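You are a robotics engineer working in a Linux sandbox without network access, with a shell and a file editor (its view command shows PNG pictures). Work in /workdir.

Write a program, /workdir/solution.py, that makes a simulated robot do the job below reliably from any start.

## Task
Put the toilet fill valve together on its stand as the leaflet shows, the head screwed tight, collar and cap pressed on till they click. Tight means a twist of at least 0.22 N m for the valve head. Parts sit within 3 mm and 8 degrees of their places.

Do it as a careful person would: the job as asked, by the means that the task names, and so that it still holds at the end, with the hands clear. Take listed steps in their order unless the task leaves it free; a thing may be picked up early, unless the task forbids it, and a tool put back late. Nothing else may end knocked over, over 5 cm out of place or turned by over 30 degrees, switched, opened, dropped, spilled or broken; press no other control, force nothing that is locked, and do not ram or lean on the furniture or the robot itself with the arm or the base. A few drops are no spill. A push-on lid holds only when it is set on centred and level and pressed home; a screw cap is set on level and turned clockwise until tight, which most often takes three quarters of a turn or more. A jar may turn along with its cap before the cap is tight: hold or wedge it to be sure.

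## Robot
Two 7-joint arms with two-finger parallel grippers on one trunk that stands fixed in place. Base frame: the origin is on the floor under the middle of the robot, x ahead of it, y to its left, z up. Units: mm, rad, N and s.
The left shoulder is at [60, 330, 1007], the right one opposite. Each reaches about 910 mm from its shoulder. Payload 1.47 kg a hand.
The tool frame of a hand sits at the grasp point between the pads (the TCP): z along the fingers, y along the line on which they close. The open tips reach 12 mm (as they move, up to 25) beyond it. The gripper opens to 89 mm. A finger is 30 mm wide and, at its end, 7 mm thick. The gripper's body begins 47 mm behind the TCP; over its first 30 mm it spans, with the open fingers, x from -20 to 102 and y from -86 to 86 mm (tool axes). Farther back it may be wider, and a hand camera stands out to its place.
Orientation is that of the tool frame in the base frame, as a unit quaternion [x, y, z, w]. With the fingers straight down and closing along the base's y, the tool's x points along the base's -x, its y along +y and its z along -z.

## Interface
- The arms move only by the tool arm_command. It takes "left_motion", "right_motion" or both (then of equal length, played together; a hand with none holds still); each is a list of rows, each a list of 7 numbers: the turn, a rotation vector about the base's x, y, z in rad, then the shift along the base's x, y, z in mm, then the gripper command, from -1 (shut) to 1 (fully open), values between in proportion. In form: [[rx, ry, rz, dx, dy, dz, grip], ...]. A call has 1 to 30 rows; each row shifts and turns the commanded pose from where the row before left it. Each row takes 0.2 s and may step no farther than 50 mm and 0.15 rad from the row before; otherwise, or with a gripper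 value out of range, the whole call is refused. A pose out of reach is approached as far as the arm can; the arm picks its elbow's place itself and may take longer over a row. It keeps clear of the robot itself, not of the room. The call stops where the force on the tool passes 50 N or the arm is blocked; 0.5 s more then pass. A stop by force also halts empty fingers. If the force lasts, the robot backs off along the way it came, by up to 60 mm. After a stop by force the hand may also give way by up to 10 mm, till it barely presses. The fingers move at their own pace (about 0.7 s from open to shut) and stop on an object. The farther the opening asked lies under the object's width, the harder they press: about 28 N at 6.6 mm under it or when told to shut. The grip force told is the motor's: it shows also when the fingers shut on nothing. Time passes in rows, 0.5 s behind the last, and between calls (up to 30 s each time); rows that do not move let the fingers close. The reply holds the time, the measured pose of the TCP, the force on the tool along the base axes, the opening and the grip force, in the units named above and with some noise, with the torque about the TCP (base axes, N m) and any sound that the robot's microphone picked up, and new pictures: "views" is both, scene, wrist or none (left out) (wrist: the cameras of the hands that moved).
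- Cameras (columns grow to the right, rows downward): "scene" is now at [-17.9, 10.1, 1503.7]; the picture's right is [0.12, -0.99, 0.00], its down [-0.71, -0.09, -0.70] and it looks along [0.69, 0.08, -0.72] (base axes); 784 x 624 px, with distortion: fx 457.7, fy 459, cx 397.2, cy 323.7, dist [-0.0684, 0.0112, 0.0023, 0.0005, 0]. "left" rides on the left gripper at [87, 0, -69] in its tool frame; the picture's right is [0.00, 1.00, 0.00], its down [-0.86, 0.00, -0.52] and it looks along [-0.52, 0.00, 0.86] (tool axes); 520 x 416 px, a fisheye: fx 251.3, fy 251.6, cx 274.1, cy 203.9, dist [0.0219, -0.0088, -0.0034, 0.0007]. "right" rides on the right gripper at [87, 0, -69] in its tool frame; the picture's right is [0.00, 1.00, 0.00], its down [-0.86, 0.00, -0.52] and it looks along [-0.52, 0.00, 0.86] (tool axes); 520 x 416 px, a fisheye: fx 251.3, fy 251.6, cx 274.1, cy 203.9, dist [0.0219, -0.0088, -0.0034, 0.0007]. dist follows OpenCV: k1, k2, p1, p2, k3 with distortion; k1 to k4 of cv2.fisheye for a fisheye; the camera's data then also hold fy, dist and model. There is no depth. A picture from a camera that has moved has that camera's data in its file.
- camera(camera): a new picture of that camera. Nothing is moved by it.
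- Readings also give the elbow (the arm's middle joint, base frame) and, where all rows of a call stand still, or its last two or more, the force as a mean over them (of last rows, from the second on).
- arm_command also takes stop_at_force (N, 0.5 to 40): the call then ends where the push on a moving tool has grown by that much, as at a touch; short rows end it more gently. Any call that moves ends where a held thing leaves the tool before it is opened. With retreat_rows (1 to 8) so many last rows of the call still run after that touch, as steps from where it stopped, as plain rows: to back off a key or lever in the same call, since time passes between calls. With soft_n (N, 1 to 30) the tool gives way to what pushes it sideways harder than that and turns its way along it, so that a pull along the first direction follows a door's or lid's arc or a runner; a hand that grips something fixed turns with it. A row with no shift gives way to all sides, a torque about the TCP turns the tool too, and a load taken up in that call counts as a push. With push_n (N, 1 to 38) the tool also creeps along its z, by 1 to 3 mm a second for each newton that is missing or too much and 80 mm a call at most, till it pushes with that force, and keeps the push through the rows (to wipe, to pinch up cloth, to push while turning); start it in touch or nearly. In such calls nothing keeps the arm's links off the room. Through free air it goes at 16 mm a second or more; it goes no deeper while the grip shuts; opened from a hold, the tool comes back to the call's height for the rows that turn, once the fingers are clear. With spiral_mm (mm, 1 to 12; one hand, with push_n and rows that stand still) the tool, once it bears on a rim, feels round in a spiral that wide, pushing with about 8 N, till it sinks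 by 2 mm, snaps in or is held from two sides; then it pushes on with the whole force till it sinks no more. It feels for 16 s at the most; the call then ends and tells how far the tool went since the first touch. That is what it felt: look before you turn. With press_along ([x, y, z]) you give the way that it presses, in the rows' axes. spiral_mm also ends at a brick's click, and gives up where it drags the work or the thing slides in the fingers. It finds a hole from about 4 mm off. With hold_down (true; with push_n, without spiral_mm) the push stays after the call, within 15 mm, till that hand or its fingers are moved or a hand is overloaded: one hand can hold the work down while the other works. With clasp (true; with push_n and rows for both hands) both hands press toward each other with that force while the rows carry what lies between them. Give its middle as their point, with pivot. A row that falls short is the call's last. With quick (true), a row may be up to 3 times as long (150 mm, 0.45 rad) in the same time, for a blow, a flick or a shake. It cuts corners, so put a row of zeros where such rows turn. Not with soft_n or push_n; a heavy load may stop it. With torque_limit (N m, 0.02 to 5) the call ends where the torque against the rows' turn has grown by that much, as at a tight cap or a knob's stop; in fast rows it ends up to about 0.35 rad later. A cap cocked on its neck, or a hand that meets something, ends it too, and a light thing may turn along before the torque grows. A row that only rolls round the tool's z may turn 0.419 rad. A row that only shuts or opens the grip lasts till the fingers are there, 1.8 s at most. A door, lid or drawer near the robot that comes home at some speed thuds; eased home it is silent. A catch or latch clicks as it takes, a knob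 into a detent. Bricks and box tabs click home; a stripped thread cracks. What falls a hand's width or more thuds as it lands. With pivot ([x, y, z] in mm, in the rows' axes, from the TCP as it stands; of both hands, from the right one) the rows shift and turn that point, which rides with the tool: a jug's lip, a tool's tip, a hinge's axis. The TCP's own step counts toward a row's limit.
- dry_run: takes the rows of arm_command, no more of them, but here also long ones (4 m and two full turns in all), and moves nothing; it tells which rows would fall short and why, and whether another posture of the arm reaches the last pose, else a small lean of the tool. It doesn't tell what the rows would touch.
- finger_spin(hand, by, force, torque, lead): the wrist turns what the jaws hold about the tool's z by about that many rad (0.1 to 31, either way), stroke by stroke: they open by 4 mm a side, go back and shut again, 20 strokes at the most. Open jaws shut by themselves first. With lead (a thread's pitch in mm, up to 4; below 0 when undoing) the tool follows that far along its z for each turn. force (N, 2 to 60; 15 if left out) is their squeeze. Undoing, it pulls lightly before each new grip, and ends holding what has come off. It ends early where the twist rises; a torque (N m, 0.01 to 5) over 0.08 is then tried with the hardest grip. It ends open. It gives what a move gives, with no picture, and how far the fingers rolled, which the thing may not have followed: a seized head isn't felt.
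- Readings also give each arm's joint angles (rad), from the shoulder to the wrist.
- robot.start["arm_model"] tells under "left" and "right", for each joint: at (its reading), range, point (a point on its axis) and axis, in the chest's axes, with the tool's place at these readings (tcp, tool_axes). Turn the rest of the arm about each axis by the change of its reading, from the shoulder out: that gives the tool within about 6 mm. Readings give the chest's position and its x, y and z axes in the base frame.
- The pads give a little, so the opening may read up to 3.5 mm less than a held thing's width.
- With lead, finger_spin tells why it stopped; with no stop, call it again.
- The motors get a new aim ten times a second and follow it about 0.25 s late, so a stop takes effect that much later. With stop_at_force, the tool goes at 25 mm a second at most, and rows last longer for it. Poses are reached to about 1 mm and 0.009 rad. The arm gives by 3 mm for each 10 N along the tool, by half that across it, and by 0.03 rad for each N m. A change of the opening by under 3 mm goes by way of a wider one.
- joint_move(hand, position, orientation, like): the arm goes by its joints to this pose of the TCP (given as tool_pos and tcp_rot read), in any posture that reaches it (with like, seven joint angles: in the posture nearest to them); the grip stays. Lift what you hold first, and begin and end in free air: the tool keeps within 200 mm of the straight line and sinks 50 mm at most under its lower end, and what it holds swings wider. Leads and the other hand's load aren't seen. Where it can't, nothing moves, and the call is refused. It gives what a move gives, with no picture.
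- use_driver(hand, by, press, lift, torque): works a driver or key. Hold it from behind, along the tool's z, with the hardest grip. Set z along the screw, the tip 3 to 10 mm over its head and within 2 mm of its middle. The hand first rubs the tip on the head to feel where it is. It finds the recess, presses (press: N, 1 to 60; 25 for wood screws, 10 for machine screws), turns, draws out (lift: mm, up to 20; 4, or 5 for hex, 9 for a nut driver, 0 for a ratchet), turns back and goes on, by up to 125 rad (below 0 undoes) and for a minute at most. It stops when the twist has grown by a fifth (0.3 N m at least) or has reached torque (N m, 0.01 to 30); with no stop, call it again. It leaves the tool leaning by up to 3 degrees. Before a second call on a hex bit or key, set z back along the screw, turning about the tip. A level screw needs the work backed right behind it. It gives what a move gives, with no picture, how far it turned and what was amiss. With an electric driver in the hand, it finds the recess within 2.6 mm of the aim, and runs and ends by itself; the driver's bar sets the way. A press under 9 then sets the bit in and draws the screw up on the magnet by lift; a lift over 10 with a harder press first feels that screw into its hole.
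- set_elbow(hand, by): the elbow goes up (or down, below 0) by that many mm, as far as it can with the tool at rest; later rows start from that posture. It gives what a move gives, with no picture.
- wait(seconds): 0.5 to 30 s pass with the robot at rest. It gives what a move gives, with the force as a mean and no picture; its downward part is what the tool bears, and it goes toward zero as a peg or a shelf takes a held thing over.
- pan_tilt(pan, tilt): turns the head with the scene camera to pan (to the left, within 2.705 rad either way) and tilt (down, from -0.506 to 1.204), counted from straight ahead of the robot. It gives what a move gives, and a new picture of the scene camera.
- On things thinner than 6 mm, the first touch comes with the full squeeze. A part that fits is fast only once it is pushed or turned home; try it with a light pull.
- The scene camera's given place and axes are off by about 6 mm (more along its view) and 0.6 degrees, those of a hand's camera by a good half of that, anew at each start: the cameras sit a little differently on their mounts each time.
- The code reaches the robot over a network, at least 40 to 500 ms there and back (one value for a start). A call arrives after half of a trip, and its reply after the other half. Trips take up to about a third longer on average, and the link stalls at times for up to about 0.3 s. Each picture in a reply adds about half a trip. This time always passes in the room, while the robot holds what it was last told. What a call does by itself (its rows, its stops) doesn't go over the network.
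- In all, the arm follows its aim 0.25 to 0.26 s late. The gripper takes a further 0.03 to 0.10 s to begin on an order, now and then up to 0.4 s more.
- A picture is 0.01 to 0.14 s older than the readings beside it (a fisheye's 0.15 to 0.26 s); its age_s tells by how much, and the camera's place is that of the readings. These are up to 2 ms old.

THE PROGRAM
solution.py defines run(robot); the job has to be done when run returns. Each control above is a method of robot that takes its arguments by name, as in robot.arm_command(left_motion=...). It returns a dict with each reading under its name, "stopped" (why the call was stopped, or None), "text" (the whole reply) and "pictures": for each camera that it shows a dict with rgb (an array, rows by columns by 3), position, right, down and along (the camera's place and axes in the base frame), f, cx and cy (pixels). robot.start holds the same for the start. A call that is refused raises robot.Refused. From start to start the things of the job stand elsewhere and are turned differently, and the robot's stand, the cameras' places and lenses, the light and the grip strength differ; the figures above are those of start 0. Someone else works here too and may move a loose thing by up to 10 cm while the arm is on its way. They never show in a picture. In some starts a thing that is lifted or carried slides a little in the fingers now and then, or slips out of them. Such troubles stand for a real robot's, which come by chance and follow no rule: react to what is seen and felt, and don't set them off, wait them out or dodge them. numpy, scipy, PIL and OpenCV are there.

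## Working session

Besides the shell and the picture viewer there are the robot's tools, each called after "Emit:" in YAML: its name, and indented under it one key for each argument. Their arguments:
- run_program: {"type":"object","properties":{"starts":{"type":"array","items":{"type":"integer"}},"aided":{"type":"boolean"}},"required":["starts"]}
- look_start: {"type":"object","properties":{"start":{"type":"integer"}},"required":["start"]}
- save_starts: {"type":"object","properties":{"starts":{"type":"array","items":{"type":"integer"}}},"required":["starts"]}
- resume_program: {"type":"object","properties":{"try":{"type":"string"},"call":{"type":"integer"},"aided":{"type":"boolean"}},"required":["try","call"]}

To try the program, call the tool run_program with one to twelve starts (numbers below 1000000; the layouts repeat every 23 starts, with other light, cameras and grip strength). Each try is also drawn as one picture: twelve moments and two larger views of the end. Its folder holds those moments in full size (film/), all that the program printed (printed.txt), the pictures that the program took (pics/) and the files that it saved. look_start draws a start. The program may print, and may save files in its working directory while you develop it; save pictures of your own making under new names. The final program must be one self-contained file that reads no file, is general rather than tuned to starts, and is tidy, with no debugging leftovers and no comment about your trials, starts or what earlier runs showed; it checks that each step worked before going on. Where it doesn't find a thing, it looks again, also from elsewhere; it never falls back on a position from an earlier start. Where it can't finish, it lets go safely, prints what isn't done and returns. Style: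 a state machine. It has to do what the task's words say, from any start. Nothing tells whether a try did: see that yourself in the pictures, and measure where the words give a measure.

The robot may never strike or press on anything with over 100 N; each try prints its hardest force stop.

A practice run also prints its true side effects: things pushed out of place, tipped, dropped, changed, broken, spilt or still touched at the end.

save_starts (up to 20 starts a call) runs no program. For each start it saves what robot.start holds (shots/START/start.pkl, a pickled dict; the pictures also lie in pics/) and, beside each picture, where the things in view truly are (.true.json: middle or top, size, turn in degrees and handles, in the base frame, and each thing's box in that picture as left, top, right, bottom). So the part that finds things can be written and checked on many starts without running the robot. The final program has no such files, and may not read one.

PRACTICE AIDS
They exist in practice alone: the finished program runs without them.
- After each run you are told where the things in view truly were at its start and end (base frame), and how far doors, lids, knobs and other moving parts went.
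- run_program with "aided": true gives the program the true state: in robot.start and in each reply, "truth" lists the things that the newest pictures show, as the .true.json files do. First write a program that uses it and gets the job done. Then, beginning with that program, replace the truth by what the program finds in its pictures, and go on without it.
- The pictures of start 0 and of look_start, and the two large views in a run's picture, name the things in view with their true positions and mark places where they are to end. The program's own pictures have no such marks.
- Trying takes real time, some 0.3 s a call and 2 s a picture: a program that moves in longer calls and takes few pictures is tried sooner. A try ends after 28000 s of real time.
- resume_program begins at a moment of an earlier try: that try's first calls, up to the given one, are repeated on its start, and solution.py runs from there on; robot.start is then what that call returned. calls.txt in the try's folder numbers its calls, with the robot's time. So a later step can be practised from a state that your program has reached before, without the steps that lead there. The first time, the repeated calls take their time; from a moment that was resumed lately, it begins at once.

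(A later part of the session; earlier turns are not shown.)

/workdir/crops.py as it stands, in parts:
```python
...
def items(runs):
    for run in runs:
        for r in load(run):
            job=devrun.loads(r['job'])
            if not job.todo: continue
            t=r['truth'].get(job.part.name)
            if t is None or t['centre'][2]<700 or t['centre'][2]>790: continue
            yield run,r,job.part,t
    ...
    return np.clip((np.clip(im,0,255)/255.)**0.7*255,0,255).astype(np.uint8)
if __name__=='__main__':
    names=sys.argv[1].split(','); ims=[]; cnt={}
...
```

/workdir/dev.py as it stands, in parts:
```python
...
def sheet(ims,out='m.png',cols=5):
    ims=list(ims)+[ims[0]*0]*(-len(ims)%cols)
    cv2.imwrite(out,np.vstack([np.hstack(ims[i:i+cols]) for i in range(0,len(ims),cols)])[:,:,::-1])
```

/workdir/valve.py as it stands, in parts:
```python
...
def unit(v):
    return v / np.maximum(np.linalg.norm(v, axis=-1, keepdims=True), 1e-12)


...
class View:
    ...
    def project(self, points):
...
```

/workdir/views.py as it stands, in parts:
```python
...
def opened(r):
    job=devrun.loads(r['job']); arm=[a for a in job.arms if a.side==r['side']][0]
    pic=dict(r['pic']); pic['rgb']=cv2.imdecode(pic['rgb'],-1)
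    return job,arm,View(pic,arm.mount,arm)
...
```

View /workdir/m2.png

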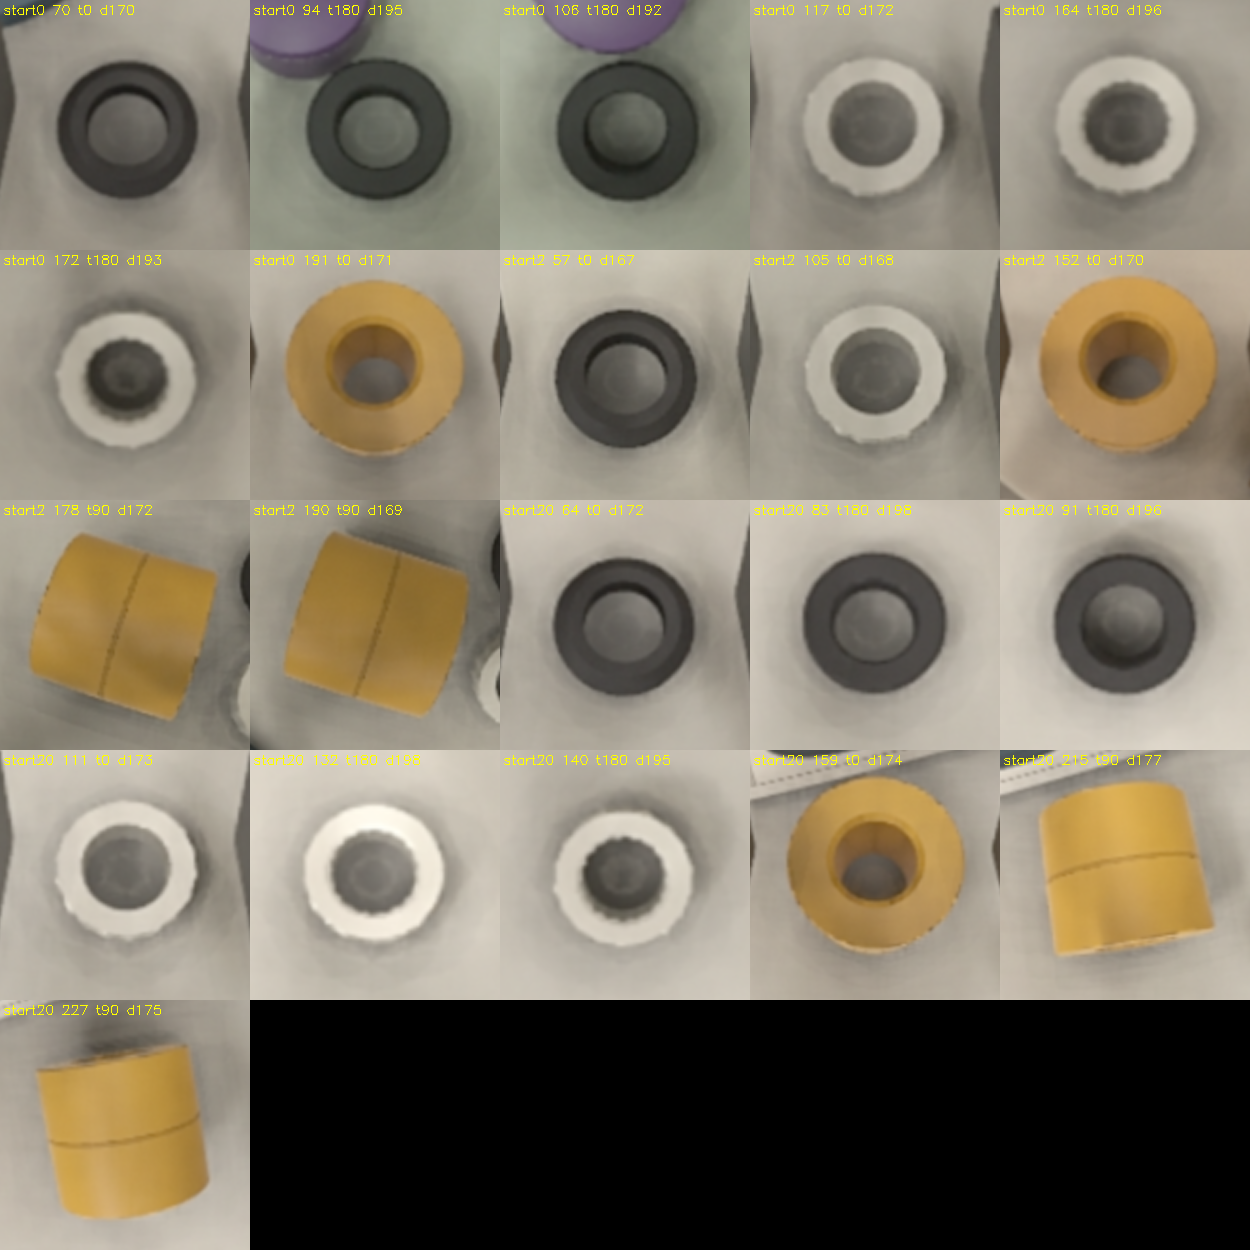

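View /workdir/m.png

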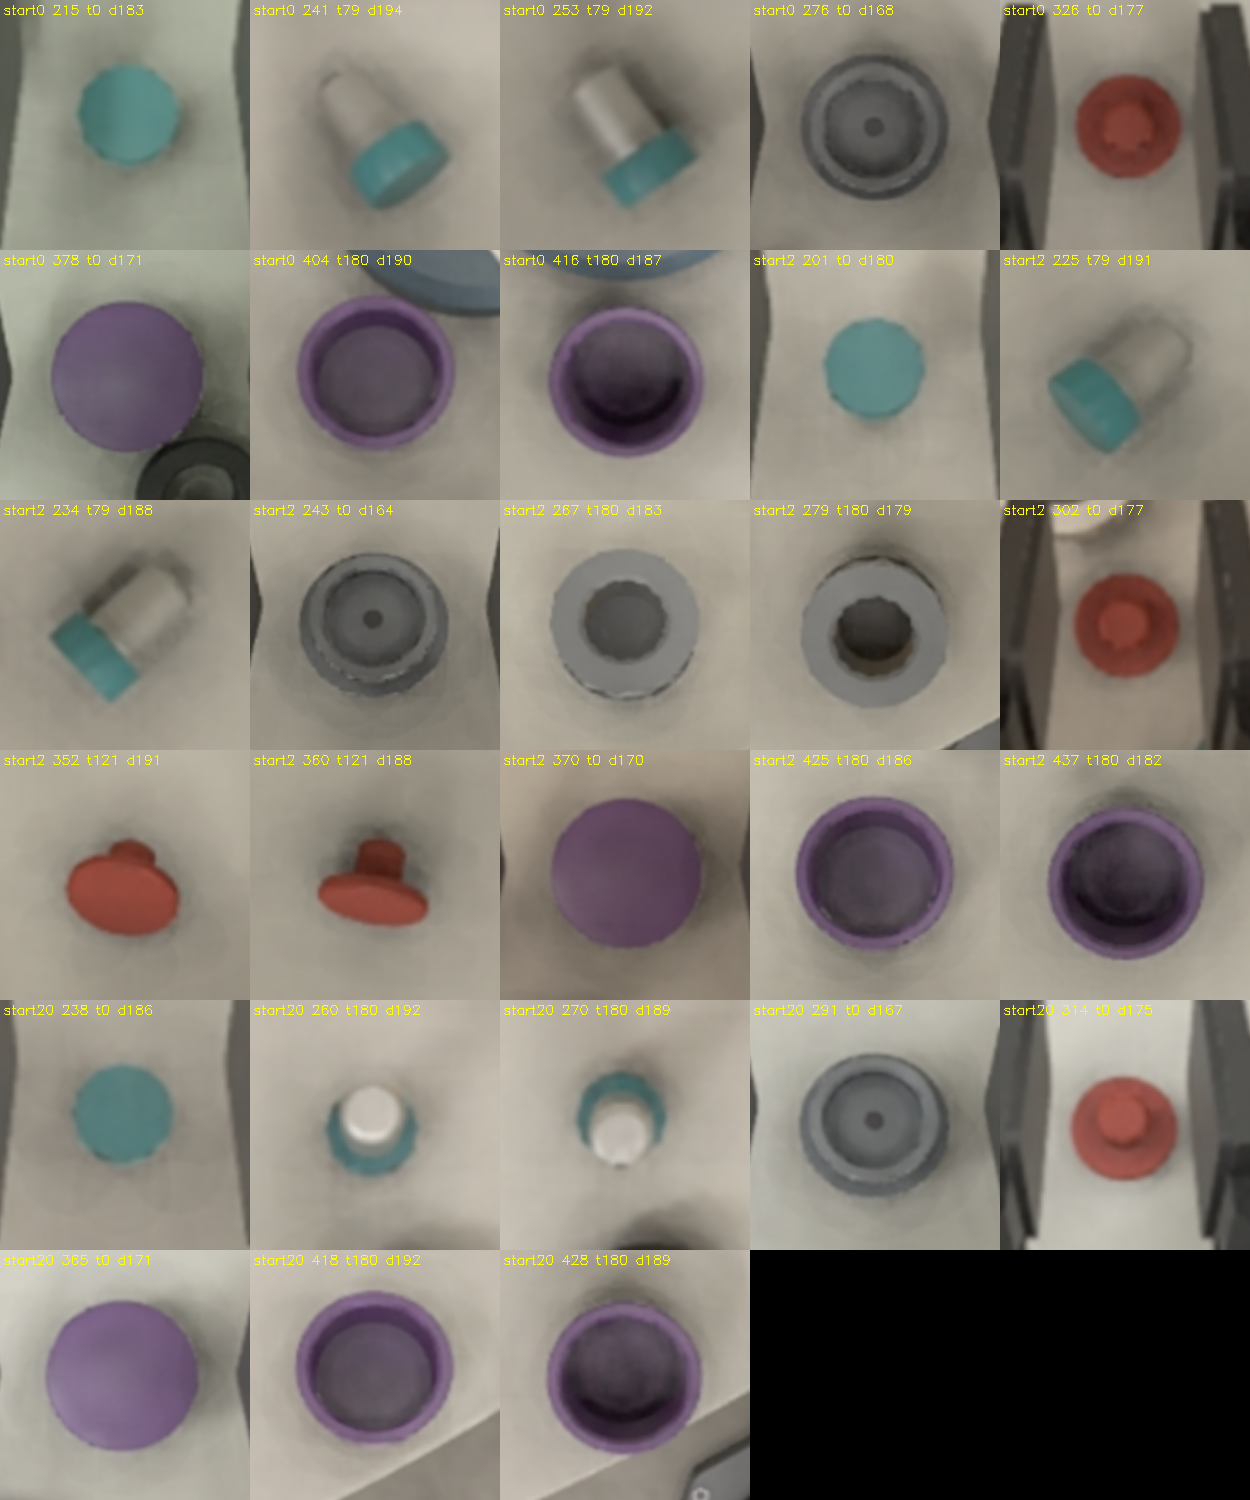

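```bash
cd /workdir; cat > rect.py <<'E'
from crops import *
def rect(view,c,R,size=400):
    g=np.linspace(-R,R,size); P=np.stack([c[0]-g[:,None]+0*g,c[1]-g[None]+0*g[:,None],c[2]+0*g[:,None]+0*g],-1)
    im=cv2.remap(view.image,view.project(P).astype(np.float32),None,cv2.INTER_CUBIC)
    lo,hi=np.percentile(im,[1,99.5]); im=np.clip((im-lo)/(hi-lo),0,1)**0.8*255; im=im.astype(np.uint8).copy()
    for r in range(-30,31,5): cv2.line(im,(int(size/2+r/R*size/2),size//2-3-3*(r%10==0)),(int(size/2+r/R*size/2),size//2+3),(255,0,0))
    return im
if __name__=='__main__':
    ims=[]
    for run,ns in (('033_start0',(117,164,172,404,416)),('033_start2',(267,279,105)),('033_start20',(111,132,140,83))):
        for _,r,k,t in items([run]):
            if r['n'] not in ns: continue
            job,arm,view=opened(r); W=job.world
            top=np.array([*t['centre'][:2],W.table+k.shape.height])
            im=rect(view,top,30); cv2.putText(im,f"{run[4:]} {r['n']} t{t['tilt']} obl {np.degrees(np.arccos(unit(view.place-top)[2])):.0f}",(3,14),0,0.5,(255,255,0),1); ims.append(im)
    sheet(ims,cols=4)
E
python rect.py; python - <<'E'
import cv2
im=cv2.imread('/workdir/runs/033_start20/pics/000_scene.png'); print(im.shape)
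E
```

```text
(624, 784, 3)
```

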